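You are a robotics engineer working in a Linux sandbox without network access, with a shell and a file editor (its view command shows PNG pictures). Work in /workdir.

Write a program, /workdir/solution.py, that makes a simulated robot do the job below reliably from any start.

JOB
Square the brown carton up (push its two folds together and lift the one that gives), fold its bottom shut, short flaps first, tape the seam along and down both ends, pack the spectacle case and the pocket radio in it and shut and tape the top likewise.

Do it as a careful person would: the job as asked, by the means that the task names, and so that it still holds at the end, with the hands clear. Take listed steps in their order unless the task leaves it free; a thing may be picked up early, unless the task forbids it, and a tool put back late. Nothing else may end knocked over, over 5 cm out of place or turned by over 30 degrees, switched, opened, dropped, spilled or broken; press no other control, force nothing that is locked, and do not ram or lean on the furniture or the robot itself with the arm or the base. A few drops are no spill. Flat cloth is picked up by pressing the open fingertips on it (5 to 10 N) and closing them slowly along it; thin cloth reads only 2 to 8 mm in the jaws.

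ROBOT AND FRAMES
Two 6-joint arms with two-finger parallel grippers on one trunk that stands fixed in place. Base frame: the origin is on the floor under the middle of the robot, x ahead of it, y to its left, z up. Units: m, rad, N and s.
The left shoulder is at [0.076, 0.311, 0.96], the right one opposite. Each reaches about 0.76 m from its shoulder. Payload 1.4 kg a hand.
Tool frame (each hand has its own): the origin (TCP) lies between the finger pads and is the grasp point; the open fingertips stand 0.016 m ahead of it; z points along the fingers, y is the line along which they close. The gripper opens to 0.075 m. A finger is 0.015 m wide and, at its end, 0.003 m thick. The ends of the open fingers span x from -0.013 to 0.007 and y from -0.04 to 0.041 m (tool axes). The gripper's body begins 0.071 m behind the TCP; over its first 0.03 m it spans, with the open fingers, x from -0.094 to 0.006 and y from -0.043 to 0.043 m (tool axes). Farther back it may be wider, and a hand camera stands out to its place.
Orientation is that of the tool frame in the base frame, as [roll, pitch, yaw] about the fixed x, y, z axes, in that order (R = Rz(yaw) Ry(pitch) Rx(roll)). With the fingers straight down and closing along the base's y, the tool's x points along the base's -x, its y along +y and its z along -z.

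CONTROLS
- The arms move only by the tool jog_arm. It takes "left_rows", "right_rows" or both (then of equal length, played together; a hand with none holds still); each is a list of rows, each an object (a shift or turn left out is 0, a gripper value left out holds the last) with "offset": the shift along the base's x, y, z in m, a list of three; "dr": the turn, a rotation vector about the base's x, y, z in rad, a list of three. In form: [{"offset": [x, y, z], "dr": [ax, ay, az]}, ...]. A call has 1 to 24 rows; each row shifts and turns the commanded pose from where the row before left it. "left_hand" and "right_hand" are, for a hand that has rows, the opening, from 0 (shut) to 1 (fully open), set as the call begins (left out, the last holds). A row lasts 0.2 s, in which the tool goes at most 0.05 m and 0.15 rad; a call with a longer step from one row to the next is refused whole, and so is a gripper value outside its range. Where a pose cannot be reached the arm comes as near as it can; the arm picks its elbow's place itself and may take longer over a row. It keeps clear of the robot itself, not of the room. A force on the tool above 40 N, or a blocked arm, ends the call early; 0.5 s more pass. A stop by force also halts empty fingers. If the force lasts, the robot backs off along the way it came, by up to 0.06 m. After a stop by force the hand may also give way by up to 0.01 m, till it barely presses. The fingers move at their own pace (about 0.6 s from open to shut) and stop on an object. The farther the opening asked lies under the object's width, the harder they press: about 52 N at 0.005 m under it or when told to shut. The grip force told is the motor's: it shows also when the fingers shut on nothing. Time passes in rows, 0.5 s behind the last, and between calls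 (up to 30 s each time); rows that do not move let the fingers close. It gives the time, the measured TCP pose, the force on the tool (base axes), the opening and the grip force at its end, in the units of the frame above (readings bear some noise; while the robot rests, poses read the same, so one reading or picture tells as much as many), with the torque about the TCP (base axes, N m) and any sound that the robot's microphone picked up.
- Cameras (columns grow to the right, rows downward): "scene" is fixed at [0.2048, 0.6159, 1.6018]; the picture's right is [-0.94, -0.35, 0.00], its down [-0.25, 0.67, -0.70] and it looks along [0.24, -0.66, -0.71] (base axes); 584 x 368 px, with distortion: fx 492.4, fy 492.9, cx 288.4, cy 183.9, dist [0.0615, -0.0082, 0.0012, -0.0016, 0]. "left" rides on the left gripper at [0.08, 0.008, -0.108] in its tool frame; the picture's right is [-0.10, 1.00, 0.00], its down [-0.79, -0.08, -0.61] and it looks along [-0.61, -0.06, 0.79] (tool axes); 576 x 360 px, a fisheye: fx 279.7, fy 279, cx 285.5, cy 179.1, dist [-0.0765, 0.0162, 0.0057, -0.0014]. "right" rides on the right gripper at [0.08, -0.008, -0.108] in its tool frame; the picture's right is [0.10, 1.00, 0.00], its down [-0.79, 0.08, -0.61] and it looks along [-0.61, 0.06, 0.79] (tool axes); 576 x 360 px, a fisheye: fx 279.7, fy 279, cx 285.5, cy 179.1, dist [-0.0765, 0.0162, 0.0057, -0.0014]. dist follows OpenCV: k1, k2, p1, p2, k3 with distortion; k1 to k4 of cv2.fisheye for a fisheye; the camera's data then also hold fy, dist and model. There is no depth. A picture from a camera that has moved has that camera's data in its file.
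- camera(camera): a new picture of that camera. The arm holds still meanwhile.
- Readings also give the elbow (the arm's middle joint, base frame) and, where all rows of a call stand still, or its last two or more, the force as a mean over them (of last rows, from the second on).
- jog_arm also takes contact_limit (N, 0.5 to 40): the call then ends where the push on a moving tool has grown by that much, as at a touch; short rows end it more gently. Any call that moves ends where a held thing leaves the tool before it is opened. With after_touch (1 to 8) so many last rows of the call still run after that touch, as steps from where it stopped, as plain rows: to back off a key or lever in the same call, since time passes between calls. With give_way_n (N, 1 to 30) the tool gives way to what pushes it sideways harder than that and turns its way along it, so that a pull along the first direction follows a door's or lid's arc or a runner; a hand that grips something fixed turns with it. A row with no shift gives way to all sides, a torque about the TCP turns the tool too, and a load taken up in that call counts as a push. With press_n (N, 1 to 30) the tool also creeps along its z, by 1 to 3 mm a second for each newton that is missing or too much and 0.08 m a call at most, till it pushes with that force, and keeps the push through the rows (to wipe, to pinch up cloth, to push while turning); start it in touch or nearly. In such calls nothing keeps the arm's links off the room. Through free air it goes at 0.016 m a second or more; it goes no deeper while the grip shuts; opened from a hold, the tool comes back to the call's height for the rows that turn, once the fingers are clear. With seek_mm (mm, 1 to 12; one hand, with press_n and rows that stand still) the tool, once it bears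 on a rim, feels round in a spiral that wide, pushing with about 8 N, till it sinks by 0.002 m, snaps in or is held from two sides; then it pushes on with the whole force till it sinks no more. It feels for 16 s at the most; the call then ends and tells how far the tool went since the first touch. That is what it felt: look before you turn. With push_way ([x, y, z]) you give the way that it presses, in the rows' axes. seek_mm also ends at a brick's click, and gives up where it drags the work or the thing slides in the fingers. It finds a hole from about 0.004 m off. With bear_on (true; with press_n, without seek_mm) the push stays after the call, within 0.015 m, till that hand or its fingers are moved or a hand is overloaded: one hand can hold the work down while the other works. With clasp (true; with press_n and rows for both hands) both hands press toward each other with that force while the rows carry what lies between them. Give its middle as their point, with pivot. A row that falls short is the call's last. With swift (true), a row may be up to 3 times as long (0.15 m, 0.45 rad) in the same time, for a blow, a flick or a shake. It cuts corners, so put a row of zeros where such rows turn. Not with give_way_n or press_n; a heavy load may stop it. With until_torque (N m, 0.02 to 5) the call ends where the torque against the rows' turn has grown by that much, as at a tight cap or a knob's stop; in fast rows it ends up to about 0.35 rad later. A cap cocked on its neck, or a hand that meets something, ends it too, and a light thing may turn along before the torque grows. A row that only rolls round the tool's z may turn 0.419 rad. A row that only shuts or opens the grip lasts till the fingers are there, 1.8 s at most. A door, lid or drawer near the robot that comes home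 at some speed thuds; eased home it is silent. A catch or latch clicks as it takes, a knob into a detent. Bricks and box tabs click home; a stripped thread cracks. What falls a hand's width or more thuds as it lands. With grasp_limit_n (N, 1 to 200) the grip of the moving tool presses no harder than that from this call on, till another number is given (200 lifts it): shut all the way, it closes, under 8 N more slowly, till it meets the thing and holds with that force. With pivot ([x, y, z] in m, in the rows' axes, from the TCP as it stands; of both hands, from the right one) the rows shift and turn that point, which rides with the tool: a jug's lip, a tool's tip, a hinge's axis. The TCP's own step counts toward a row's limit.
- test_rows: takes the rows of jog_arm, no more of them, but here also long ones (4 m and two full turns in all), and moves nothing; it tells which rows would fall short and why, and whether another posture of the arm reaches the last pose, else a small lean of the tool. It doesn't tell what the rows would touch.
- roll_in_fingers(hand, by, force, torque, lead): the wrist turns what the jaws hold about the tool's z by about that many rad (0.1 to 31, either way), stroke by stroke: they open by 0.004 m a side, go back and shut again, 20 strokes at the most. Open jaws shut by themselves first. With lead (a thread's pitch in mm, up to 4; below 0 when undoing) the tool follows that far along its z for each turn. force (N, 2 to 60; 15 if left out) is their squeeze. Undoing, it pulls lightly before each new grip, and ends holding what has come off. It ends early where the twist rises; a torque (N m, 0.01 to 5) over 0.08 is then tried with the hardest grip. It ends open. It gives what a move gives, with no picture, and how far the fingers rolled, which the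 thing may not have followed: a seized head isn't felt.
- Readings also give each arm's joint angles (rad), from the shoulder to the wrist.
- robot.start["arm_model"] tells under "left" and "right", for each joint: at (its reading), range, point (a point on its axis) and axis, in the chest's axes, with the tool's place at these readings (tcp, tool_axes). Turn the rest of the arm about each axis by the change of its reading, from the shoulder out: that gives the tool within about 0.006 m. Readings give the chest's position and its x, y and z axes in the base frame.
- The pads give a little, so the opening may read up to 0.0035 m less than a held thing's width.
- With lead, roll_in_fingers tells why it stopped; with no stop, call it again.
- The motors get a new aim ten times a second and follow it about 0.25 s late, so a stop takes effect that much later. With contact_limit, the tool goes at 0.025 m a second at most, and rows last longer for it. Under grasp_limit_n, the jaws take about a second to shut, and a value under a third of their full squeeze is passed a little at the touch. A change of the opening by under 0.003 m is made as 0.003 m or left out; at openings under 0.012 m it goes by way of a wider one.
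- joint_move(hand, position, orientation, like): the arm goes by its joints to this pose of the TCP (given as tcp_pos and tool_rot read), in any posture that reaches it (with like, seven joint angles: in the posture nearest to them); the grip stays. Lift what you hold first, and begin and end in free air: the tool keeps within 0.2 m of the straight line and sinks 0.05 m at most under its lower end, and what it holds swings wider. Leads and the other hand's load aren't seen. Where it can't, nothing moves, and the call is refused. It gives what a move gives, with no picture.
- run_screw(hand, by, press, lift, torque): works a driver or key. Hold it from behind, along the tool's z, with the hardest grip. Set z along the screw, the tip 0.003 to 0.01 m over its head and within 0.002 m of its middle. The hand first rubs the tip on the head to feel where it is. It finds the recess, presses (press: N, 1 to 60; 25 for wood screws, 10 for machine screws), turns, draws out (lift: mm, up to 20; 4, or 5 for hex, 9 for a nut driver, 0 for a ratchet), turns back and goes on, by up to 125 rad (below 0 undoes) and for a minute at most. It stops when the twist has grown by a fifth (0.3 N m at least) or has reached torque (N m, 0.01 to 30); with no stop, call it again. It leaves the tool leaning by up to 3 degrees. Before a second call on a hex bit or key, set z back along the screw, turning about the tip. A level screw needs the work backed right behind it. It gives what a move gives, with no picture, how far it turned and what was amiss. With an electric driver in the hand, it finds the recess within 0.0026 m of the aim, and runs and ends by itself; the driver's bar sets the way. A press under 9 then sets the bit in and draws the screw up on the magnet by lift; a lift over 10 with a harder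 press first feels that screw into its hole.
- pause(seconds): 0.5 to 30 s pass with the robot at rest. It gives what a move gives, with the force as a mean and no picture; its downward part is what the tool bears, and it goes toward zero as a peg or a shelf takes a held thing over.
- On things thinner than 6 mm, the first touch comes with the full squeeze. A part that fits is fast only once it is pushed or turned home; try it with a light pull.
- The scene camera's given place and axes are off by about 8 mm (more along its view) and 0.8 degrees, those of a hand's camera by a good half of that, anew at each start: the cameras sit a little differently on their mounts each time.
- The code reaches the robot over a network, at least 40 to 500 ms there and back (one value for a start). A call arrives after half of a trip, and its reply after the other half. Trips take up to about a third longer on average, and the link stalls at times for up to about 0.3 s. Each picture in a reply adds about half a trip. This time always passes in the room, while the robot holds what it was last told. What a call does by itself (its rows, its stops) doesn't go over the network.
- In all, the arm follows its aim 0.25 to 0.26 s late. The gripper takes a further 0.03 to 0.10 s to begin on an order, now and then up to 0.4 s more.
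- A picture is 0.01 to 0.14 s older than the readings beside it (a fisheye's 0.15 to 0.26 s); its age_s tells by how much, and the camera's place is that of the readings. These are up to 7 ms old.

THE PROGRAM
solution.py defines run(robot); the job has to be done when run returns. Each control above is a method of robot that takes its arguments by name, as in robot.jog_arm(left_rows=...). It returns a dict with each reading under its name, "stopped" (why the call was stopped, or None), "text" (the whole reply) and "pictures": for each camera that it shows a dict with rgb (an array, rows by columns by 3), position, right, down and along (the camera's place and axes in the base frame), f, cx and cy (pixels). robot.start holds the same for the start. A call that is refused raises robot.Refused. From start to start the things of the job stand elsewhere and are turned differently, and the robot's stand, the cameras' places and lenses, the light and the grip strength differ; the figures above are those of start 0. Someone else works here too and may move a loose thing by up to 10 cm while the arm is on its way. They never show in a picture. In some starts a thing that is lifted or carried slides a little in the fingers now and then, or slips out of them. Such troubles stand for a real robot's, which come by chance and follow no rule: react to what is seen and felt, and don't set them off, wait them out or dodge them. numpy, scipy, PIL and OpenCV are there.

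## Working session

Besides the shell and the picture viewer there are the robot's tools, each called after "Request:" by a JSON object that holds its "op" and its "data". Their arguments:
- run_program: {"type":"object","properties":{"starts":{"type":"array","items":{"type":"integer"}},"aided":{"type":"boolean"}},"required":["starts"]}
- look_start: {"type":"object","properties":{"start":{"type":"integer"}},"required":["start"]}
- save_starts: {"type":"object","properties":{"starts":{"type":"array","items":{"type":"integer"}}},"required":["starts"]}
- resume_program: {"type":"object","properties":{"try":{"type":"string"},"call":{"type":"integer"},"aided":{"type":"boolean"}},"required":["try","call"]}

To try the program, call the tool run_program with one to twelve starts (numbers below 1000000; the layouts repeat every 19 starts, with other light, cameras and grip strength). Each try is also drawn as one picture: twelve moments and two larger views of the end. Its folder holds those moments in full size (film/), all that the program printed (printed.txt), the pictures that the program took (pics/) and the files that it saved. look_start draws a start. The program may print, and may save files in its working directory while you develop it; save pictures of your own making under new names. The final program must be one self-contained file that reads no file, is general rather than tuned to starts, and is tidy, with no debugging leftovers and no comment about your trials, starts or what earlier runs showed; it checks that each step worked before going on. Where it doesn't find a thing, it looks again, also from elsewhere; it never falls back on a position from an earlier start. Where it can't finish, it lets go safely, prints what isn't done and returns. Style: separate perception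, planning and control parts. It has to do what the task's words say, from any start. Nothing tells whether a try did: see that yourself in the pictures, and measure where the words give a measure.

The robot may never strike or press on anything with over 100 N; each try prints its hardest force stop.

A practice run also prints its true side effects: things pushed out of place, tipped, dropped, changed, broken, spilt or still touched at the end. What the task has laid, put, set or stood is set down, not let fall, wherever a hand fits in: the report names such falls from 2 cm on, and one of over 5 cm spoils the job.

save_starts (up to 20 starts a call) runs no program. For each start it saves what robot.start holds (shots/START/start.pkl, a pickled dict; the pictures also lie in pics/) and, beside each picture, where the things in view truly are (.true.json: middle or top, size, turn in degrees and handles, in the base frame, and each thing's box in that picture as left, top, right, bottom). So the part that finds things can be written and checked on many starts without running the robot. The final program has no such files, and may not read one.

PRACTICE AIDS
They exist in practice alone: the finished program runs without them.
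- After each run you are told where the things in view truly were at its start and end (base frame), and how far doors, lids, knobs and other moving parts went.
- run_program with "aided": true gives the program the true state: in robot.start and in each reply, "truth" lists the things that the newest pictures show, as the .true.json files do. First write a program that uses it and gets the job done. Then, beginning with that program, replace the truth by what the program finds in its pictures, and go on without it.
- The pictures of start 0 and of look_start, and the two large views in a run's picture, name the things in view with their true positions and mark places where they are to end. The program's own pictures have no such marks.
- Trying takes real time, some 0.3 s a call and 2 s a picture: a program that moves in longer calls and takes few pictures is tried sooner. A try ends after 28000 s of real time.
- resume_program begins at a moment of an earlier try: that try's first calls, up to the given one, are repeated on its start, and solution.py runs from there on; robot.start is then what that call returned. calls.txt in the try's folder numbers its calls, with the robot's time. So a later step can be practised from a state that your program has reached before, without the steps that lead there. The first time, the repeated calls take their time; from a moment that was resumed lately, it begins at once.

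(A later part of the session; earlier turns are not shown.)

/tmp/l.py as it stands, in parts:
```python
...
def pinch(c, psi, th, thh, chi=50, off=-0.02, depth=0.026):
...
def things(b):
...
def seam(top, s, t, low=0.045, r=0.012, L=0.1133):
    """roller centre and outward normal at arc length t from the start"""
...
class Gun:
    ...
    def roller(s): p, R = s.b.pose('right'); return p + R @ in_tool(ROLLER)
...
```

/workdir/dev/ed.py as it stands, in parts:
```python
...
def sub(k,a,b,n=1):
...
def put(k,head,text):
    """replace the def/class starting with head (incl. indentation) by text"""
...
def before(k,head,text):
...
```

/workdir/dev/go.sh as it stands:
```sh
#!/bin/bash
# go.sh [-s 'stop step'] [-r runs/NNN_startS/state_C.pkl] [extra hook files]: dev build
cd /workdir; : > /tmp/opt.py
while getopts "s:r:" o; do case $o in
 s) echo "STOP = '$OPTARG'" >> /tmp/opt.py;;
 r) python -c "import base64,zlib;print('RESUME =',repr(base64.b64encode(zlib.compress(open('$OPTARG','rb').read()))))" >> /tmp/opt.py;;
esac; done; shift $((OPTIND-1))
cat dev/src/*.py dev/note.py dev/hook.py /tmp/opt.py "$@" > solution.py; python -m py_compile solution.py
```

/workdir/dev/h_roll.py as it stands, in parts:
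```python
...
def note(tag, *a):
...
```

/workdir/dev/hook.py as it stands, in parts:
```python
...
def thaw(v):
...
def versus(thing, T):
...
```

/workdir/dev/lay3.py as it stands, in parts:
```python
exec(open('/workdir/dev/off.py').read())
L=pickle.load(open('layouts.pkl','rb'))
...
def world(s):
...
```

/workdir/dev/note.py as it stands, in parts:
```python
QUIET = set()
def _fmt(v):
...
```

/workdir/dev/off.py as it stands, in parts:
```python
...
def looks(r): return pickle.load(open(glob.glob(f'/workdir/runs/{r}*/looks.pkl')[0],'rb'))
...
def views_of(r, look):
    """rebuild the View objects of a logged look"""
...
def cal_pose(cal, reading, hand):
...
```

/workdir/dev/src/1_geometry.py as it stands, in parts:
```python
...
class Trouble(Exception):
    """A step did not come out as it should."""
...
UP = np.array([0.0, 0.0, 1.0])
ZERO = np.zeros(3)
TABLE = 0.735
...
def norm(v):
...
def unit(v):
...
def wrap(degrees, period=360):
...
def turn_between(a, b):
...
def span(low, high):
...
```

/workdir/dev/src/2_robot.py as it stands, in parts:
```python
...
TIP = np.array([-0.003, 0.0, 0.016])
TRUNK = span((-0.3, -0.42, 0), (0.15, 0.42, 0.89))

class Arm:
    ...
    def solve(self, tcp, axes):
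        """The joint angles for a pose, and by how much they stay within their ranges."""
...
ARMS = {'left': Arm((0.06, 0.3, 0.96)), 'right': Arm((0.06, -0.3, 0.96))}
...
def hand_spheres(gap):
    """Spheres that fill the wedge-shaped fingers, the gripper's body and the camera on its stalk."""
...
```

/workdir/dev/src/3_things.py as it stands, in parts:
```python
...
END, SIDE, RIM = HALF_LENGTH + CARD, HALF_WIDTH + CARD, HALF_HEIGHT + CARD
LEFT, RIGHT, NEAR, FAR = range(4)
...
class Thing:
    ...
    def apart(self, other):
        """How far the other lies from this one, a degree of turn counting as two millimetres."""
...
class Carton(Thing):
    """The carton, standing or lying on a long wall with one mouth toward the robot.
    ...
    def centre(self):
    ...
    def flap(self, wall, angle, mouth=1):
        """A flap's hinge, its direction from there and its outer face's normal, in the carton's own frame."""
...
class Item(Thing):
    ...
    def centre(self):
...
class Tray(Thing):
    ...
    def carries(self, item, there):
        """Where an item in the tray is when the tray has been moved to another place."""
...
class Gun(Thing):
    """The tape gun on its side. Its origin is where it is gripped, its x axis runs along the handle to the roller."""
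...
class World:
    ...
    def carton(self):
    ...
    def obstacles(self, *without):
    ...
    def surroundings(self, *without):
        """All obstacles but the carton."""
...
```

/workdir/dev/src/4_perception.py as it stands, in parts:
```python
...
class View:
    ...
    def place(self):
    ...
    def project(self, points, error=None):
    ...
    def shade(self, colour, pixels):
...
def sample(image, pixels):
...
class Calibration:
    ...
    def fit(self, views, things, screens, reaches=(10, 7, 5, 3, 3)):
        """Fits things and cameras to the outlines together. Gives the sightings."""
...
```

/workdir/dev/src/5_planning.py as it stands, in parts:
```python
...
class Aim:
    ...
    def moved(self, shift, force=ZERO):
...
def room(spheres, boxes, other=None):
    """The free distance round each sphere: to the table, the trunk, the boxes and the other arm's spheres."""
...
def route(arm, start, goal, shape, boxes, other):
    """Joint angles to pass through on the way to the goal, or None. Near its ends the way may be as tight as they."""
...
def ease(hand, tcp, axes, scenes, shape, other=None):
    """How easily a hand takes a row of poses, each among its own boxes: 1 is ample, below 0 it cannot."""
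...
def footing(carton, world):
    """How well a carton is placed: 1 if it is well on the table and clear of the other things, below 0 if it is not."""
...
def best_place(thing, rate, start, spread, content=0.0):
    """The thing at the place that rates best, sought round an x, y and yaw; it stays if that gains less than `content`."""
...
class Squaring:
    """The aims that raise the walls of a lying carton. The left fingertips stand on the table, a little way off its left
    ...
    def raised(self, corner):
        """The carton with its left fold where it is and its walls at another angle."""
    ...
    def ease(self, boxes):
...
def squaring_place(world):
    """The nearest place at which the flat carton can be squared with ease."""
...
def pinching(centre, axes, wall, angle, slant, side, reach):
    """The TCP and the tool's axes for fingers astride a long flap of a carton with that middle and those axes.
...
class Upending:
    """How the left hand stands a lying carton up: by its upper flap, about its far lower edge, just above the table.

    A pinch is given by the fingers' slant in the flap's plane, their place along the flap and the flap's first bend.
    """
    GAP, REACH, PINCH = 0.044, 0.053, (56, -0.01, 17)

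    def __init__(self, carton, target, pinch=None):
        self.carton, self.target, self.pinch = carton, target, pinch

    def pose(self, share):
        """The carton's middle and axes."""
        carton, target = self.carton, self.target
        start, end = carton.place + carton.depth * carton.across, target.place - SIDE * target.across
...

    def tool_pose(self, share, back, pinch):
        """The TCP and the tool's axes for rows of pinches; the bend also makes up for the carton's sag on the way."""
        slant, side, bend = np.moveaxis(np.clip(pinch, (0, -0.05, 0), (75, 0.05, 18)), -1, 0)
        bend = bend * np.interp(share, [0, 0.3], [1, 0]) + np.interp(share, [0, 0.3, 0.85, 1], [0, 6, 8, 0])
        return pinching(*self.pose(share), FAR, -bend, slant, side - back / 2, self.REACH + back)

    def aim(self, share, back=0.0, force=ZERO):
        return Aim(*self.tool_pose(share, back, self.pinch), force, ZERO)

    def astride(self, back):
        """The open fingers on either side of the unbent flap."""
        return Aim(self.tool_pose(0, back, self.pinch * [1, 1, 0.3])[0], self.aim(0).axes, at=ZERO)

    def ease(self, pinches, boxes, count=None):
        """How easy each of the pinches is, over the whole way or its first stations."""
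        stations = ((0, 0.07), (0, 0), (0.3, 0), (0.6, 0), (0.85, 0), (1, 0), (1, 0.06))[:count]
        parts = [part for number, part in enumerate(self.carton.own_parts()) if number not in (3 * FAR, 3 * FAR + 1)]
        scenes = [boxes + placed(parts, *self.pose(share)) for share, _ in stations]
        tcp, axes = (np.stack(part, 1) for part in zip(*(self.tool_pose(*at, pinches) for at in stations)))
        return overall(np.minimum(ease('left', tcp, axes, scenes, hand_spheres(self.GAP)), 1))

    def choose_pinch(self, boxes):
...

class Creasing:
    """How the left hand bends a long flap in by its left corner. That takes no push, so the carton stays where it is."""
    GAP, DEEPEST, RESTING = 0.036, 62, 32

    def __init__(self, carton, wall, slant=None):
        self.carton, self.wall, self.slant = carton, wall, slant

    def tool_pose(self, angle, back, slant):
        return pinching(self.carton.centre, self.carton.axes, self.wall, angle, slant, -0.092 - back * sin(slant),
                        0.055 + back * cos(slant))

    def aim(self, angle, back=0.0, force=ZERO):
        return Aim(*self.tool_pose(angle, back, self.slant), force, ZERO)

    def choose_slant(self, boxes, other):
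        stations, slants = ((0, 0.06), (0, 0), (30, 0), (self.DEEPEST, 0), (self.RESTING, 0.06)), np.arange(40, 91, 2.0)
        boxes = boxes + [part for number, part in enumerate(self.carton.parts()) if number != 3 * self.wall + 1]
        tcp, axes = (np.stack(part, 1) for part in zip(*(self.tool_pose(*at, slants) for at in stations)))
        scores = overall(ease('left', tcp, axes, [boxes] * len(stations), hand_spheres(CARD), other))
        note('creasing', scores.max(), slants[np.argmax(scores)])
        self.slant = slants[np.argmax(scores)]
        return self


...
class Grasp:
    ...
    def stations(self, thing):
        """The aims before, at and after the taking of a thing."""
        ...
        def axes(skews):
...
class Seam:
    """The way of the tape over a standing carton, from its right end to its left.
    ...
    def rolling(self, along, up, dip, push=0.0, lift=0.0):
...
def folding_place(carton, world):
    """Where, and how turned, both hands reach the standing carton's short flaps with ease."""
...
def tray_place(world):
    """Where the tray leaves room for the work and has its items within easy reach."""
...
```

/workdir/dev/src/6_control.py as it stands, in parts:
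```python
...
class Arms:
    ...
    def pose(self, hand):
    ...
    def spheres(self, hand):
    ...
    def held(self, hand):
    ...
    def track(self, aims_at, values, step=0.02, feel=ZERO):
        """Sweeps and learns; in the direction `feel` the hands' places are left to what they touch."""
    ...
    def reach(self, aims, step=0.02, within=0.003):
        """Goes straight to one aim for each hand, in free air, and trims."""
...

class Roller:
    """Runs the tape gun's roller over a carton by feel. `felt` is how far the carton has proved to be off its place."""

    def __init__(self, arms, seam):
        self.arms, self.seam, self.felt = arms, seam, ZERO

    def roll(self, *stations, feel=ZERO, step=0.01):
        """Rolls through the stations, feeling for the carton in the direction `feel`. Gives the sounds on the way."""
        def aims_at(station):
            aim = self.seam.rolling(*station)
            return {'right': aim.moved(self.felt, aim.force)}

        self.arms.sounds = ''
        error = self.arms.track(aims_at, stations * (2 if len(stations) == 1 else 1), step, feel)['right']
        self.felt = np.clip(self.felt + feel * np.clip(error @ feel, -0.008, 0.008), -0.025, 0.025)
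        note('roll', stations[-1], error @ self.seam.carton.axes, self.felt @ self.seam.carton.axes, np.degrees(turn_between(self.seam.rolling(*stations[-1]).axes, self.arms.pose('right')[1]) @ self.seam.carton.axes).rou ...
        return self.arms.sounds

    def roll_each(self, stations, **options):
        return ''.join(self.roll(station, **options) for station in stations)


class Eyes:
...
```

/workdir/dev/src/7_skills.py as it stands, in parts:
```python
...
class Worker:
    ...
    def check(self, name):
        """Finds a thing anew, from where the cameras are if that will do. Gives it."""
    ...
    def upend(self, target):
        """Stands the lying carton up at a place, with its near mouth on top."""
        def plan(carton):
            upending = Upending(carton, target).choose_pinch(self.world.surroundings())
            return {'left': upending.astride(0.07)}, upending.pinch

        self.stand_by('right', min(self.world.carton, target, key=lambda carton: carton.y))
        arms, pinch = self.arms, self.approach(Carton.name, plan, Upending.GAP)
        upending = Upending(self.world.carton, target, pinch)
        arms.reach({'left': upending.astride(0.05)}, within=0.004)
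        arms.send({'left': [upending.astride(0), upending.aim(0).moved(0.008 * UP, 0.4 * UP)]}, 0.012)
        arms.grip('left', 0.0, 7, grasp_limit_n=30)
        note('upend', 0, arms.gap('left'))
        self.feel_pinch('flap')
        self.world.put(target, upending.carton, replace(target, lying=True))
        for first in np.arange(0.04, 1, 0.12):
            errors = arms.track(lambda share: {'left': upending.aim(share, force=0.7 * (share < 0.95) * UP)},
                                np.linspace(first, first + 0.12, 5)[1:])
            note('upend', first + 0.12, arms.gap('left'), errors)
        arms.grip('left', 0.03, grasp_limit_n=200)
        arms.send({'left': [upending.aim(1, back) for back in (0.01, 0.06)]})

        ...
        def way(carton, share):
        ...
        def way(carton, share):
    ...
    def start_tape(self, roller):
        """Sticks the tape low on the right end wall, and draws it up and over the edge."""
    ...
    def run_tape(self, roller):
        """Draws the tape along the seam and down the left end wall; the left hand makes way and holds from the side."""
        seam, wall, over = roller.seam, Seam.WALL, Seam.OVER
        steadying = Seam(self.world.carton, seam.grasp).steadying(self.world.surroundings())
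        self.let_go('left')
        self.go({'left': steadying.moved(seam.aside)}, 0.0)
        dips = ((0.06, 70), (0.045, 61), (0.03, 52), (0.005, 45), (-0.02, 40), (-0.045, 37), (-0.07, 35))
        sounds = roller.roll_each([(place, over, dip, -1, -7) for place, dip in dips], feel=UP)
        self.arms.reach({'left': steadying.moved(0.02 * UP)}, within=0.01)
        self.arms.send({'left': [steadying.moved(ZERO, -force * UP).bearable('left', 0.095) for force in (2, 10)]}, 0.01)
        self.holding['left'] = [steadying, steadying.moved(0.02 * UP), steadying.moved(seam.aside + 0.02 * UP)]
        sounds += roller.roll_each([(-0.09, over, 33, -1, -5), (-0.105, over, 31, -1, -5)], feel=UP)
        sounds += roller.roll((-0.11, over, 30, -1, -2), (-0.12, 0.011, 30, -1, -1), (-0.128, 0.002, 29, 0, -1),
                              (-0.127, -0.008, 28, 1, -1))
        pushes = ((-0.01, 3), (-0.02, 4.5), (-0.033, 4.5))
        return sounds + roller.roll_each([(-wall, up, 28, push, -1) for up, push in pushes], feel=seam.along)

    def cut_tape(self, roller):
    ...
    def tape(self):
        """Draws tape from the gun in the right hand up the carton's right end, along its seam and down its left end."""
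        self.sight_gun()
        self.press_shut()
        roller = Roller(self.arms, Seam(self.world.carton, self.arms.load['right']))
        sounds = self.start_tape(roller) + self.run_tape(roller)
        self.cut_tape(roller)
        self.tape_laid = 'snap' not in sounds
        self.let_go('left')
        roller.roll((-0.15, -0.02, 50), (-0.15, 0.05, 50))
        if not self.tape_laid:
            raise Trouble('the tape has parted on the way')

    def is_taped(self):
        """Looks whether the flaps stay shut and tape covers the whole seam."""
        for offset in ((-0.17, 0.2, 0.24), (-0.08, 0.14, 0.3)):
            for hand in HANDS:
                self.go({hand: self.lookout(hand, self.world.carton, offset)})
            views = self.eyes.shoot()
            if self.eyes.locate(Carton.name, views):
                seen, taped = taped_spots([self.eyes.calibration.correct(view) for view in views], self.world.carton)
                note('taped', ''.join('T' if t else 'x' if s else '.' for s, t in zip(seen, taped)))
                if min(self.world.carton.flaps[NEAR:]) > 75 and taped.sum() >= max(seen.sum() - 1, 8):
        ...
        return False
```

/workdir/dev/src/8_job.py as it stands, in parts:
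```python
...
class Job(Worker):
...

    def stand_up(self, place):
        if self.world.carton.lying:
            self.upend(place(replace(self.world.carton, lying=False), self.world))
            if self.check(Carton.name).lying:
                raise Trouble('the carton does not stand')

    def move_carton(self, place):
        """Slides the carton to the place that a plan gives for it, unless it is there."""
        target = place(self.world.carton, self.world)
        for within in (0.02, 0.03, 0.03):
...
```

View /tmp/a.png

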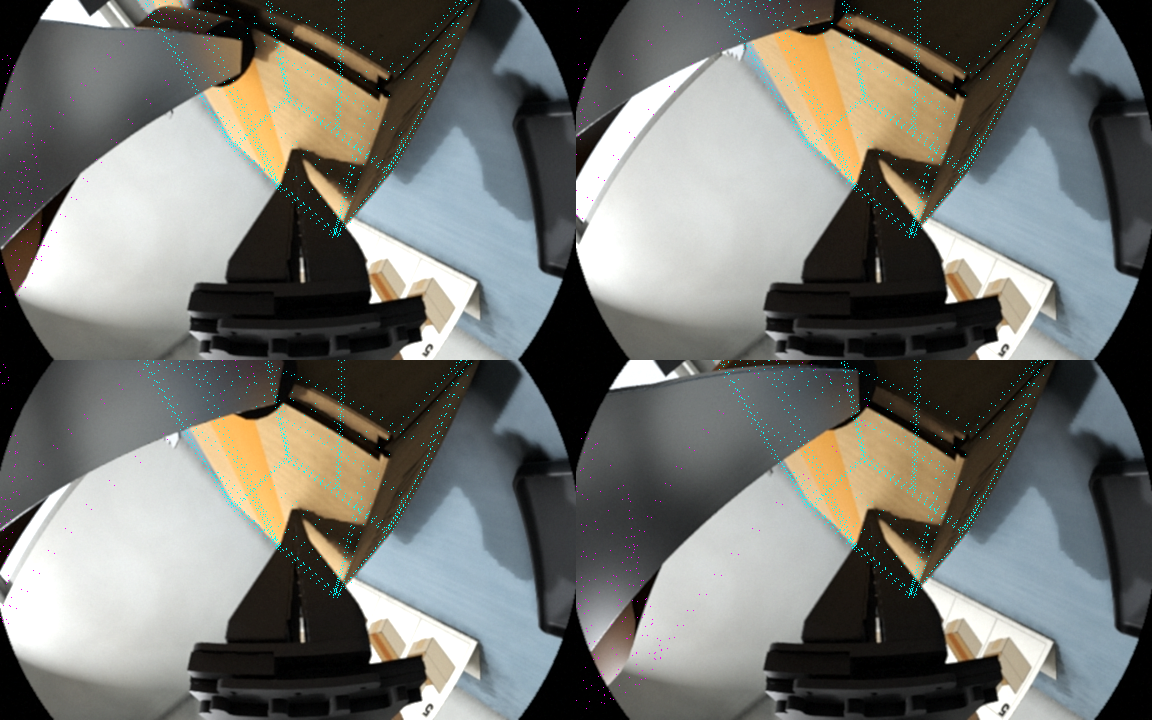

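```bash
cd /workdir/dev; cat > tails.py <<'E'
# rectified views of both end walls and the top after each taping
exec(open('/workdir/dev/off.py').read())
def face(V,c,o,u,v,n,w,h,px=1400):
    U,Vv=np.meshgrid(np.arange(-w,w,1/px),np.arange(-h,h,1/px)); P=o+U[...,None]*u+Vv[...,None]*v
    def good(vw):
        p=vw.project(P[::8,::8]); return (unit(vw.place-o)@n)*vw.lens['f']/norm(vw.place-o)*vw.shade('brown',p).mean()
    b=max(V,key=good); return np.uint8(np.clip(1.4*sample(np.float32(b.lens['rgb'][...,::-1]),b.project(P)),0,255))
rows=[]
for r in sys.argv[1:]:
    L=looks(r); row=[]
    for k,l in enumerate(L):
        if l['by'][:1]==['is_taped']:
            V,cal=views_of(r,l); c=thaw(l['world']).carton; c=cal.fit(V,[c],[],(20,14,9,6,4,3))[0].thing
            T=face(V,c,c.top,c.along,-c.across,UP,END,.05); h=.045
            Lw=face(V,c,c.top-END*c.along-h*UP,-UP*-1*c.axes[2,2],-c.across,-c.along,h,.05); R=face(V,c,c.top+END*c.along-h*UP,-UP,-c.across,c.along,h,.05)
            I=np.hstack([Lw,T,R]); cv2.putText(I,'%s #%d'%(r,l['call']),(130,14),0,.45,(255,255,255)); row.append(I)
    row=(row+[np.zeros((140,569,3),np.uint8)]*2)[:2] if len(row)<3 else [row[0],row[-1]]; rows.append(np.hstack([cv2.resize(i,(569,140)) for i in row]))
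cv2.imwrite('/tmp/a.png',np.vstack(rows))
E
python tails.py 078_start2 078_start9 078_start16 077_start3 077_start12; grep "^roll (-0.1" ../runs/078_start9/detail.txt | head -13 | cut -c1-100
```

```text
roll (-0.105 0.012 31 -1 -5) [-2 0 0] [-3 0 -1] rip
roll (-0.127 -0.008 28 1 -1) [3 1 1] [-3 0 -1] 
roll (-0.125 -0.01 28 3 -1) [3 -3 0] [1 0 -1] rip
roll (-0.125 -0.02 28 4.5 -1) [6 -5 4] [7 0 -1] 
roll (-0.125 -0.033 28 4.5 -1) [1 2 2] [8 0 -1] rip
roll (-0.125 -0.045 28 4.5 -1) [0 2 1] [8 0 -1] rip
roll (-0.125 -0.045 36 3.5 -1) [0 0 -6] [8 0 -1] 
roll (-0.125 -0.045 44 3.5 -1) [1 -4 -3] [8 0 -1] 
roll (-0.125 -0.045 52 3.5 -1) [0 -1 -1] [8 0 -1] snap
roll (-0.137 -0.045 52) [2 3 5] [8 0 -1] 
roll (-0.15 0.05 50) [1 1 0] [8 0 -1] 
roll (-0.105 0.012 31 -1 -5) [-15 1 -19] [-3 0 -15] rip
roll (-0.127 -0.008 28 1 -1) [8 -3 -5] [-3 0 -15] 
```

View /tmp/a.png

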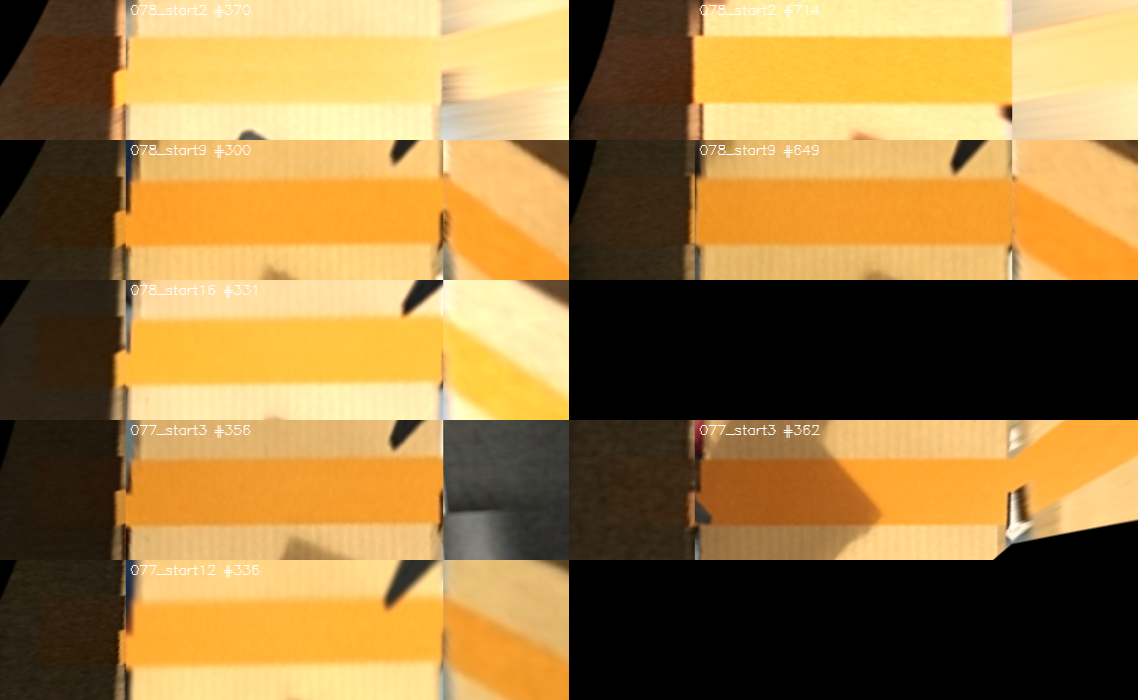

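```bash
cd /workdir/dev; cat > /tmp/e.py <<'E'
from ed import *
sub(2,"TRUNK = span((-0.3, -0.42, 0), (0.15, 0.42, 0.89))","TRUNK = span((-0.3, -0.39, 0), (0.163, 0.39, 0.893))")
put(6,'class Roller','''
class Roller:
    """Runs the tape gun's roller over a carton by feel. `felt` is how far the carton has proved to be off its place."""

    def __init__(self, arms, seam):
        self.arms, self.seam, self.felt, self.error = arms, seam, ZERO, ZERO

    def roll(self, *stations, feel=ZERO, step=0.01, heed=0.008):
        """Rolls through the stations, feeling for the carton in the direction `feel`. Gives the sounds on the way."""
        def aims_at(station):
            aim = self.seam.rolling(*station)
            return {'right': aim.moved(self.felt, aim.force)}

        self.arms.sounds = ''
        self.error = self.arms.track(aims_at, stations * (2 if len(stations) == 1 else 1), step, feel)['right']
        self.felt = np.clip(self.felt + feel * np.clip(self.error @ feel, -heed, heed), -0.025, 0.025)
        note('roll', stations[-1], self.error @ self.seam.carton.axes, self.felt @ self.seam.carton.axes, np.degrees(turn_between(self.seam.rolling(*stations[-1]).axes, self.arms.pose('right')[1]) @ self.seam.carton.axes).round(), (self.arms.reading['right_force'] @ self.seam.carton.axes).round(), self.arms.sounds)
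        return self.arms.sounds

    def roll_each(self, stations, **options):
        return ''.join(self.roll(station, **options) for station in stations)
''')
sub(7,'''        sounds += roller.roll_each([(-0.09, over, 33, -1, -5), (-0.105, over, 31, -1, -5)], feel=UP)
        sounds += roller.roll((-0.11, over, 30, -1, -2), (-0.12, 0.011, 30, -1, -1), (-0.128, 0.002, 29, 0, -1),
                              (-0.127, -0.008, 28, 1, -1))
        pushes = ((-0.01, 3), (-0.02, 4.5), (-0.033, 4.5))
        return sounds + roller.roll_each([(-wall, up, 28, push, -1) for up, push in pushes], feel=seam.along)
''','''        sounds += roller.roll((-0.088, over, 33, -1, -5), feel=UP)
        return sounds + roller.roll((-0.105, over, 31, -1, -5), (-0.11, over, 30, -1, -2), feel=UP, heed=0)

    def end_tape(self, roller):
        """Takes the roller over the carton's left edge, further if it hangs on that, and down the end wall."""
        along, sounds = roller.seam.along, ''
        for _ in range(3):
            sounds += roller.roll((-0.122, 0.011, 30, -1, -1), (-0.132, 0.003, 29, -1, -1), (-0.131, -0.014, 28, 0, -1),
                                  feel=UP, heed=0)
            if roller.error[2] < 0.009:
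                pushes = ((-0.016, 3), (-0.018, 4.5), (-0.025, 4.5), (-0.035, 4.5))
                return sounds + roller.roll_each([(-Seam.WALL, up, 28, push, -1) for up, push in pushes], feel=along)
            roller.felt = roller.felt - 0.008 * along
        raise Trouble('the roller does not get over the edge')
''')
sub(7,'"""Draws the tape along the seam and down the left end wall; the left hand makes way and holds from the side."""\n        seam, wall, over = roller.seam, Seam.WALL, Seam.OVER','"""Draws the tape along the seam; the left hand makes way and holds the carton down from the side."""\n        seam, over = roller.seam, Seam.OVER')
sub(7,"sounds = self.start_tape(roller) + self.run_tape(roller)","sounds = self.start_tape(roller) + self.run_tape(roller) + self.end_tape(roller)")
E
PYTHONPATH=. python /tmp/e.py; cat > /tmp/m.py <<'E'
exec(open('/workdir/dev/off.py').read())
l=[l for l in looks('078_start5') if l['call']==70][0]; W=thaw(l['world']); cal=thaw(l['cal']); rd=l['views'][0]['reading']
tgt=folding_place(replace(W.carton,lying=False),W); U=Upending(W.carton,tgt).choose_pinch(W.surroundings()); print(U.pinch,W.carton)
arm=ARMS['left']
for nm,a in (('astride.07',U.astride(.07)),('astride.05',U.astride(.05)),('aim0,.07',U.aim(0,.07)),('aim0',U.aim(0))):
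    q,m=arm.solve(*a.pose()); f=room(arm.spheres(q,hand_spheres(.044)),W.obstacles()); print(nm,q.round(2),round(m,2),f.min().round(3),f.argmin(),room(arm.spheres(q,hand_spheres(.044)),[]).min().round(3))
here=arm.solve(*cal_pose(cal,rd,'left'))[0]; print('here',here.round(2),room(arm.spheres(here,hand_spheres(.044)),W.obstacles()).min())
oth=ARMS['right'].spheres(ARMS['right'].solve(*cal_pose(cal,rd,'right'))[0],hand_spheres(0))
g=arm.solve(*U.astride(.07).pose())[0]
print(route(arm,here,g,hand_spheres(.044),W.obstacles(),oth))
for s in np.linspace(0,1,11):
    q=here+s*(g-here); f=room(arm.spheres(q,hand_spheres(.044)),W.obstacles(),oth); print(round(s,1),f.min().round(3),f.argmin(),end=' | ')
E
python /tmp/m.py; sed -n '/^def maximise/,/^$/p' src/1_geometry.py
```

```text
[5.67241453e+01 3.06109917e-03 1.79403047e+01] Carton(x=np.float64(0.4805218112522047), y=np.float64(0.0113724174427937), yaw=np.float64(-81.58490964190878), lying=True, corner=np.float64(88.2534037725202), flaps=(np.float64(-0.6833680836992931), np.float64(0.01955387846544765), np.float64(1.79404705250427), np.float64(-0.654295802433098)), shut=False)
astride.07 [-1.03  0.39  1.33 -1.54  0.16  1.28] -0.0 0.013 22 0.013
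astride.05 [-0.96  0.42  1.26 -1.5   0.1   1.29] 0.03 0.019 38 0.019
aim0,.07 [-1.    0.18  1.31 -1.32  0.13  1.28] 0.17 0.034 22 0.034
aim0 [-0.84  0.44  1.06 -1.33 -0.03  1.31] 0.2 -0.013 8 0.035
here [-0.06  0.2   0.08  1.05 -0.58  0.51] 0.12094027608438795
[array([-1.06993201,  0.13536312,  1.023683  , -1.436     ,  0.34834797,
        1.32500273]), array([-1.02650364,  0.385854  ,  1.32627611, -1.54013631,  0.15838912,
        1.27905621])]
0.0 0.121 2 | 0.1 0.073 2 | 0.2 0.029 2 | 0.3 -0.002 2 | 0.4 -0.028 2 | 0.5 -0.052 2 | 0.6 -0.057 2 | 0.7 -0.036 2 | 0.8 -0.013 3 | 0.9 0.005 3 | 1.0 0.013 22 | def maximise(score, start, spread, count=64, rounds=8):
    """Cross-entropy search; score takes rows of parameters. Gives the best score and its parameters."""
    rng = np.random.default_rng(0)
    mean, spread = np.array(start, float), np.array(spread, float)
    best = (-np.inf, mean)
    for _ in range(rounds):
        trials = mean + spread * rng.normal(size=(count, len(mean)))
        trials[0] = best[1]
        scores = score(trials)
        elite = np.argsort(-scores)[:count // 8]
        best = (scores[elite[0]], trials[elite[0]])
        mean, spread = trials[elite].mean(0), 0.7 * trials[elite].std(0) + 0.3 * spread
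    return best
```

```bash
cd /workdir/dev; cat > /tmp/e.py <<'E'
from ed import *
put(5,'    def tool_pose(self, share, back, pinch)','''
    def tool_pose(self, share, back, pinch):
        """The TCP and the tool's axes for rows of pinches; the bend also makes up for the carton's sag on the way.

        Before the pinch, at a share below 0, the open fingers are on either side of the unbent flap.
        """
        slant, side, bend = np.moveaxis(np.clip(pinch, (0, -0.05, 0), (75, 0.05, 18)), -1, 0)
        bend = bend * np.interp(share, [0, 0.3], [1, 0]) + np.interp(share, [0, 0.3, 0.85, 1], [0, 6, 8, 0])
        bent, straighter = (pinching(*self.pose(share), FAR, -angle, slant, side - back / 2, self.REACH + back)
                            for angle in (bend, 0.3 * bend))
        return (straighter if share < 0 else bent)[0], bent[1]
''')
put(5,'    def astride','''
    def astride(self, back):
        return self.aim(-1, back)
''')
sub(5,"stations = ((0, 0.07), (0, 0), (0.3, 0), (0.6, 0), (0.85, 0), (1, 0), (1, 0.06))[:count]","stations = ((-1, self.BACK), (0, 0), (0.3, 0), (0.6, 0), (0.85, 0), (1, 0), (1, 0.06))[:count]")
sub(5,"GAP, REACH, PINCH = 0.044, 0.053, (56, -0.01, 17)","GAP, BACK, REACH, PINCH = 0.044, 0.055, 0.053, (56, -0.01, 17)")
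sub(7,"return {'left': upending.astride(0.07)}, upending.pinch","return {'left': upending.astride(Upending.BACK)}, upending.pinch")
sub(7,"arms.reach({'left': upending.astride(0.05)}, within=0.004)","arms.reach({'left': upending.astride(0.048)}, within=0.004)")
before(5,'class Creasing','''
def upending_place(carton, world, target):
    """Where the lying carton can be stood up from; it stays unless that is hardly possible there."""
    def rate(there):
        easy = Upending(there, target).ease(np.array([Upending.PINCH]), world.surroundings())[0]
        return min(easy, footing(there, world) + 0.5, 0.6) - 1.5 * there.apart(carton)

    return best_place(carton, rate, [0.47, min(carton.y, -0.08), -82], [0.025, 0.04, 6], 0.35)
''')
put(8,'    def stand_up','''
    def stand_up(self, place):
        if self.world.carton.lying:
            target = place(replace(self.world.carton, lying=False), self.world)
            self.move_carton(lambda carton, world: upending_place(carton, world, target))
            self.upend(target)
            if self.check(Carton.name).lying:
                raise Trouble('the carton does not stand')
''')
E
PYTHONPATH=. python /tmp/e.py; cat > /tmp/m.py <<'E'
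exec(open('/workdir/dev/lay3.py').read())
QUIET|={'place','steadying'}
for s in range(int(sys.argv[1]),19,2):
  W=world(s); t=tray_place(W)
  if t is not W.things['tray']:
      for it in W.items: W.put(W.things['tray'].carries(it,t))
      W.put(t)
  c=squaring_place(W); sq=Squaring(c); r=sq.raised(90); tg=folding_place(replace(r,lying=False),W); U=Upending(r,tg).choose_pinch(W.surroundings())
  up=upending_place(r,W,tg)
  print('%2d drag %.3f sq %.2f'%(s,c.apart(W.carton),sq.ease(W.surroundings())),_fmt(r)[:22],'nominal %.2f best %.2f'%(U.ease(np.array([U.PINCH]),W.surroundings())[0],U.ease(U.pinch[None],W.surroundings())[0]),'shift %.3f'%up.apart(r))
E
export OMP_NUM_THREADS=1 OPENBLAS_NUM_THREADS=1; python /tmp/m.py 0 > /tmp/m0.txt & python /tmp/m.py 1 > /tmp/m1.txt; wait; cat /tmp/m0.txt /tmp/m1.txt | sort -n
```

```text
 0 drag 0.083 sq 0.97 C(0.500 -0.111 -87.4 l nominal 0.78 best 0.94 shift 0.000
 1 drag 0.000 sq 0.87 C(0.515 -0.173 -93.0 l nominal 0.59 best 1.04 shift 0.000
 2 drag 0.116 sq 0.84 C(0.456 -0.221 -102.6  nominal 0.82 best 1.06 shift 0.000
 3 drag 0.069 sq 0.84 C(0.454 -0.242 -98.9 l nominal 0.97 best 1.10 shift 0.000
 4 drag 0.082 sq 0.87 C(0.476 -0.193 -100.3  nominal 0.95 best 1.01 shift 0.000
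 5 drag 0.076 sq 0.78 C(0.472 -0.037 -76.8 l nominal 0.51 best 0.62 shift 0.000
 6 drag 0.000 sq 0.72 C(0.463 -0.188 -82.0 l nominal 0.49 best 0.61 shift 0.000
 7 drag 0.021 sq 0.93 C(0.468 -0.187 -88.7 l nominal 0.88 best 0.98 shift 0.000
 8 drag 0.081 sq 0.83 C(0.477 -0.051 -84.7 l nominal 0.34 best 0.63 shift 0.000
 9 drag 0.072 sq 0.91 C(0.464 -0.151 -97.9 l nominal 0.69 best 0.86 shift 0.000
10 drag 0.038 sq 0.80 C(0.467 -0.111 -111.9  nominal 0.60 best 0.70 shift 0.000
11 drag 0.059 sq 0.94 C(0.519 -0.100 -90.8 l nominal 0.70 best 0.76 shift 0.000
12 drag 0.058 sq 0.97 C(0.493 -0.148 -87.3 l nominal 1.01 best 1.09 shift 0.000
13 drag 0.063 sq 0.93 C(0.462 -0.164 -91.7 l nominal 0.83 best 0.91 shift 0.000
14 drag 0.057 sq 0.97 C(0.490 -0.132 -84.7 l nominal 0.96 best 1.08 shift 0.000
15 drag 0.114 sq 0.97 C(0.481 -0.149 -88.7 l nominal 0.75 best 0.94 shift 0.000
16 drag 0.050 sq 0.97 C(0.479 -0.135 -90.6 l nominal 0.78 best 0.94 shift 0.000
17 drag 0.111 sq 0.87 C(0.473 -0.164 -99.2 l nominal 0.80 best 0.93 shift 0.000
18 drag 0.023 sq 0.97 C(0.475 -0.149 -89.3 l nominal 0.91 best 1.03 shift 0.000
```

```bash
cd /workdir/dev; ./go.sh -r runs/078_start16/state_606.pkl
```

```text
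(no output)
```

Request:
{"op": "resume_program", "data": {"try": "078_start16", "call": 606, "aided": true}}

```text
start 16: the program ran to its end; ended at 1178 s after 140 calls; force stops 0; side effects: none; picture: runs/080_start16/film.png
truly, at the start (base frame, m): brown carton middle [0.479, -0.096, 0.737], turned -99.0 degrees; spectacle case middle [0.522, 0.183, 0.757], turned 2.0 degrees; brown carton inside top [0.44, -0.09, 0.813], turned -99.0 degrees; pocket radio middle [0.604, 0.184, 0.77], turned 88.0 degrees; brown carton right bottom flap middle [0.372, -0.267, 0.739], turned to -0.0 degrees (shut 90.0, open 0.0); red tape gun middle [0.503, -0.55, 0.764], turned 22.0 degrees; brown carton back bottom flap middle [0.374, -0.232, 0.746], turned to 0.0 degrees (shut 90.0, open 0.0); brown carton back wall middle [0.457, -0.244, 0.746], turned to 178.0 degrees (shut 90.0, open 0.0); brown carton back top flap middle [0.54, -0.257, 0.746], turned to 0.0 degrees (shut 90.0, open 0.0)
truly, at the end (base frame, m): brown carton middle [0.536, -0.028, 0.782], turned -36.0 degrees; brown carton back top flap middle [0.467, -0.12, 0.828], turned to 90.2 degrees (shut 90.0, open 0.0); brown carton front top flap middle [0.514, -0.058, 0.828], turned to 90.2 degrees (shut 90.0, open 0.0); brown carton left top flap middle [0.43, -0.046, 0.818], turned to 99.7 degrees (shut 90.0, open 0.0); brown carton back wall middle [0.445, -0.151, 0.782], turned to 89.7 degrees (shut 90.0, open 0.0); brown carton left wall middle [0.4, -0.024, 0.782], turned to 90.3 degrees (shut 90.0, open 0.0); brown carton front bottom flap middle [0.514, -0.058, 0.737], turned to 90.0 degrees (shut 90.0, open 0.0); lost property tray middle [0.564, 0.176, 0.742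], turned 3.0 degrees
truly, parts that move: brown carton right bottom flap turns from 90 (shut) to 0 (open) degrees: -0 at the start, -0 to 89.7 on the way, 89.7 at the end; brown carton back bottom flap turns from 90 (shut) to 0 (open) degrees: 0 at the start, 0 to 90 on the way, 90 at the end; brown carton back wall turns from 90 (shut) to 0 (open) degrees: 178 at the start, 89.7 to 178 on the way, 89.7 at the end; brown carton back top flap turns from 90 (shut) to 0 (open) degrees: 0 at the start, 0 to 90.3 on the way, 90.2 at the end; brown carton front top flap turns from 90 (shut) to 0 (open) degrees: 50.7 at the start, 50.6 to 90.2 on the way, 90.2 at the end; brown carton left top flap turns from 90 (shut) to 0 (open) degrees: 99.7 at the start, 99.7 to 99.7 on the way, 99.7 at the end; brown carton right top flap turns from 90 (shut) to 0 (open) degrees: 87.3 at the start, 87.3 to 90 on the way, 89.9 at the end; brown carton left wall turns from 90 (shut) to 0 (open) degrees: 90.3 at the start, 90.3 to 90.4 on the way, 90.3 at the end
#606 taping the t load 0.574 [-18 -2 1] (3.54 -1.61 0.116)
taped TTTTTTTTTTT
#702 putting the  #724 putting the  rim 0.0024 [-5 2 -2]
#744 taking the h The carton is packed and taped.
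end #746 t=1178 cpu=8
```

```bash
cd /workdir; grep "^roll (-0.[01]" runs/080_start16/detail.txt | tail -17| cut -c1-120; grep -A30 "STEP putting the tape" runs/080_start16/detail.txt | grep -v "^attitude\|^slide" | cut -c1-150
```

```text
roll (-0.02 0.012 40 -1 -7) [0 -3 1] [3 0 0] [0 0 0] (1 0 3) rip
roll (-0.045 0.012 37 -1 -7) [1 -2 0] [3 0 0] [0 0 0] (2 -0 2) rip
roll (-0.07 0.012 35 -1 -7) [0 -1 0] [3 0 0] [0 0 0] (1 -1 4) rip
roll (-0.088 0.012 33 -1 -5) [3 -1 0] [3 0 0] (-1 -1 0) (2 -1 2) rip
roll (-0.11 0.012 30 -1 -2) [-9 2 -8] [3 0 0] (-1 1 1) (1 -0 -3) rip
roll (-0.131 -0.014 28 0 -1) [5 -4 -5] [3 0 0] (-1 -1 -1) (0 0 -3) 
roll (-0.125 -0.016 28 3 -1) [3 -4 -3] [6 0 0] (-0 -1 -1) (-4 -1 -3) 
roll (-0.125 -0.018 28 4.5 -1) [9 -5 -2] [14 0 0] (-0 -1 -1) (-5 0 -6) rip
roll (-0.125 -0.025 28 4.5 -1) [2 1 -2] [16 0 0] (-0 0 1) (-6 -0 -4) 
roll (-0.125 -0.035 28 4.5 -1) [0 3 2] [16 0 0] (1 1 1) (-7 0 -3) 
roll (-0.125 -0.045 28 4.5 -1) [0 2 -1] [15 0 0] (0 0 1) (-4 -1 -3) rip
roll (-0.125 -0.045 36 3.5 -1) [0 2 -2] [16 0 0] [0 0 0] (-4 1 -6) snap, rip, snap, rip
roll (-0.137 -0.045 36) [5 0 4] [16 0 0] [0 0 0] (1 1 -5) 
roll (-0.15 0.05 50) [4 -1 2] [16 0 0] (0 -1 -0) (-0 -1 -6) snap
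STEP putting the tape gun back
#702 t=1117 putting the tape gun back
  #707 look ok 0.85/5.2 tape(0.443 -0.622 36.5) ERR 20 -11 z0.764 y-0.5 t0 
gap 0.0219
place resting_place 0.45 (0.458 -0.602 22.9) 0.45
  #724 look ok 0.83/5.3 tape(0.462 -0.605 22.5) ERR 21 -11 z0.764 y-0.5 t0 
STEP putting the tray back
#724 t=1146 putting the tray back
place clear_place 0.818 (0.508 -0.0925 -47.9) 0.83
  #730 look ok 0.74/4.3 0.74/4.3 tray(0.564 0.197 -75.3) ERR 20 12 z0.742 y-0.3 t0 
  #744 look ok 0.72/4.3,0.72/4.3 0.72/4.3,0.72/4.3 tray(0.584 0.190 -87.6) ERR 20 14 z0.742 y-0.6 t0 
STEP taking the hands clear
#744 t=1171 taking the hands clear
```

```bash
cd /workdir/dev; cat > /tmp/m.py <<'E'
exec(open('/workdir/dev/off.py').read())
S=[]
for r,k in (('080_start16',-1),('078_start2',-1),('078_start9',-1),('078_start16',0)):
    l=[l for l in looks(r) if l['by'][:1]==['is_taped']][k]; V,cal=views_of(r,l); c=thaw(l['world']).carton
    v=V[0]; x,y=v.project(np.array([c.top-END*c.along-0.035*UP]))[0].astype(int)
    I=cv2.copyMakeBorder(v.lens['rgb'][...,::-1],100,100,100,100,0)[y+100-65:y+100+65,x+100-90:x+100+90]
    S.append(cv2.resize(np.uint8(255*(I/255.)**.45),(540,390),interpolation=cv2.INTER_CUBIC))
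cv2.imwrite('/tmp/a.png',np.vstack([np.hstack(S[:2]),np.hstack(S[2:])]))
for l in [l for l in looks('079_start16') if l['name']=='peek']+[l for l in looks('079_start16') if l['name']=='load']:
    cal=thaw(l['cal']); g=thaw(l['load']); H=g.held(*cal_pose(cal,l['views'][0]['reading'],'right')); t=l['truth'].get('red tape gun')
    P=H.centre+np.array([(-.079,-.011,0),(-.079,.011,0),Gun.ROLLER])@H.axes.T
    print(l['call'],'dip %.1f'%np.degrees(np.arcsin(-H.axes[2,0])),'believed foot/top %.3f %.3f'%(P[2,2]-.012,max(P[:2,2].max(),(H.centre+H.axes@Gun.ROLL)[2]+.053)),t and t['foot_top_z'])
E
python /tmp/m.py
```

```text
665 dip 31.1 believed foot/top 0.834 1.035 [0.824, 1.088]
670 dip 26.6 believed foot/top 0.826 1.009 [0.816, 1.063]
675 dip 26.2 believed foot/top 0.827 1.009 [0.817, 1.063]
680 dip 26.4 believed foot/top 0.828 1.010 [0.818, 1.064]
685 dip 25.6 believed foot/top 0.827 1.006 [0.82, 1.06]
690 dip 23.8 believed foot/top 0.824 0.995 [0.818, 1.052]
695 dip 32.4 believed foot/top 0.824 1.032 [0.819, 1.085]
700 dip 42.8 believed foot/top 0.826 1.071 [0.819, 1.119]
623 dip 79.1 believed foot/top 0.876 1.186 [0.861, 1.186]
```

View /tmp/a.png

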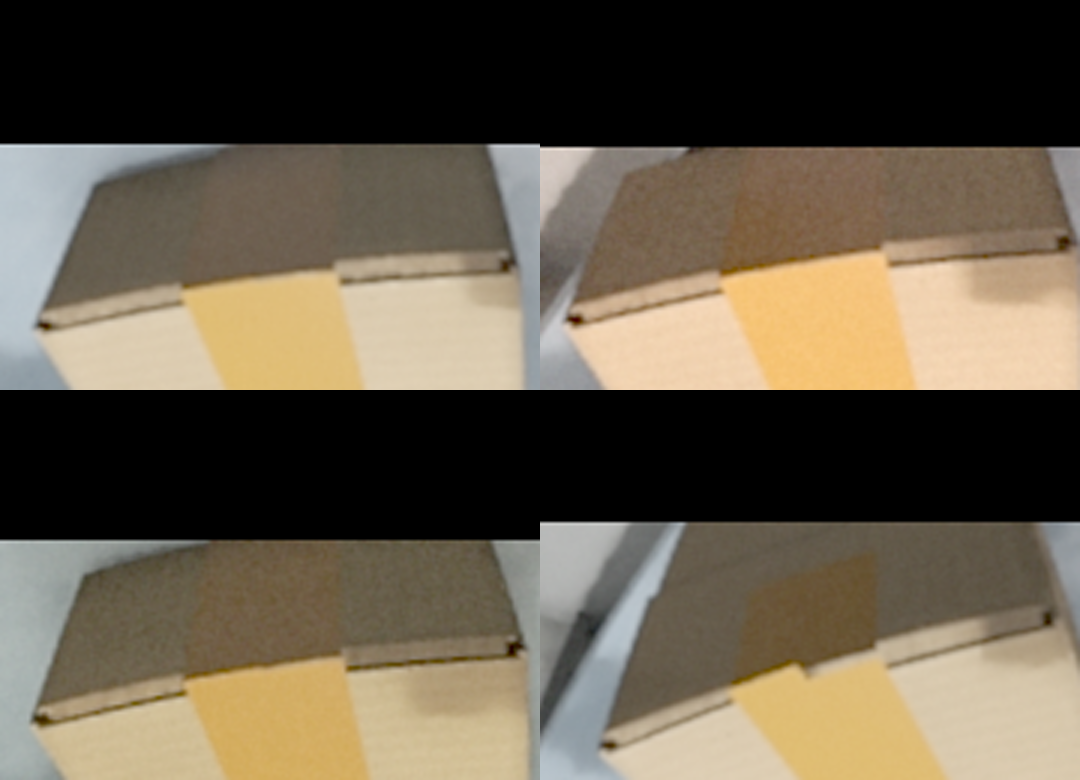

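```bash
cd /workdir/dev; cat > /tmp/m.py <<'E'
exec(open('/workdir/dev/off.py').read())
rows=[]
for r in ('078_start2','078_start9','078_start16'):
    L=[l for l in looks(r) if l['name']=='peek']; row=[]
    for l in (L[1],L[3]):
        V,cal=views_of(r,l); c=thaw(l['world']).carton
        for v in V:
            I=v.lens['rgb'][...,::-1]
            if v.name=='scene':
                x,y=v.project(c.centre[None])[0].astype(int); I=cv2.copyMakeBorder(I,99,99,99,99,0)[y+99-60:y+99+45,x+99-52:x+99+53]; I=cv2.resize(I,(240,240))
            else: I=cv2.resize(I,(384,240))
            row.append(np.uint8(255*(I/255.)**.7))
        for n in ('spectacle case','pocket radio'):
            t=l['truth'].get(n)
            if t: print(r,l['call'],n[:4],np.round(1000*(np.array(t['centre'])-c.place-TABLE*UP)@c.axes).astype(int),round(wrap(t['yaw']+90*(n[0]=='s')-c.yaw,180)),t['tilt'],end='; ')
        print(versus(c,l['truth'])[:20])
    rows.append(np.hstack(row))
cv2.imwrite('/tmp/a.png',np.vstack(rows))
E
python /tmp/m.py
```

```text
078_start2 474 spec [23 16 25] 0 0; 078_start2 474 pock [-94 265  35] -9 0; ERR 11 2 z0.782 y2.0
078_start2 508 spec [23 16 25] 1 0; 078_start2 508 pock [ 38 -44  38] 11 0; ERR 11 2 z0.782 y1.7
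078_start9 407 spec [19 22 26] 1 0; 078_start9 407 pock [-307  266   35] 89 0; ERR 6 -1 z0.782 y-0.
078_start9 439 spec [17 21 25] 1 0; 078_start9 439 pock [ 27 -42  38] 12 4; ERR 8 -2 z0.782 y-0.
078_start16 438 spec [24 12 25] 0 0; 078_start16 438 pock [-159  324   35] -24 0; ERR 12 3 z0.782 y1.1
078_start16 472 spec [23 12 25] 1 0; 078_start16 472 pock [ 38 -48  38] 12 0; ERR 13 2 z0.782 y0.7
```

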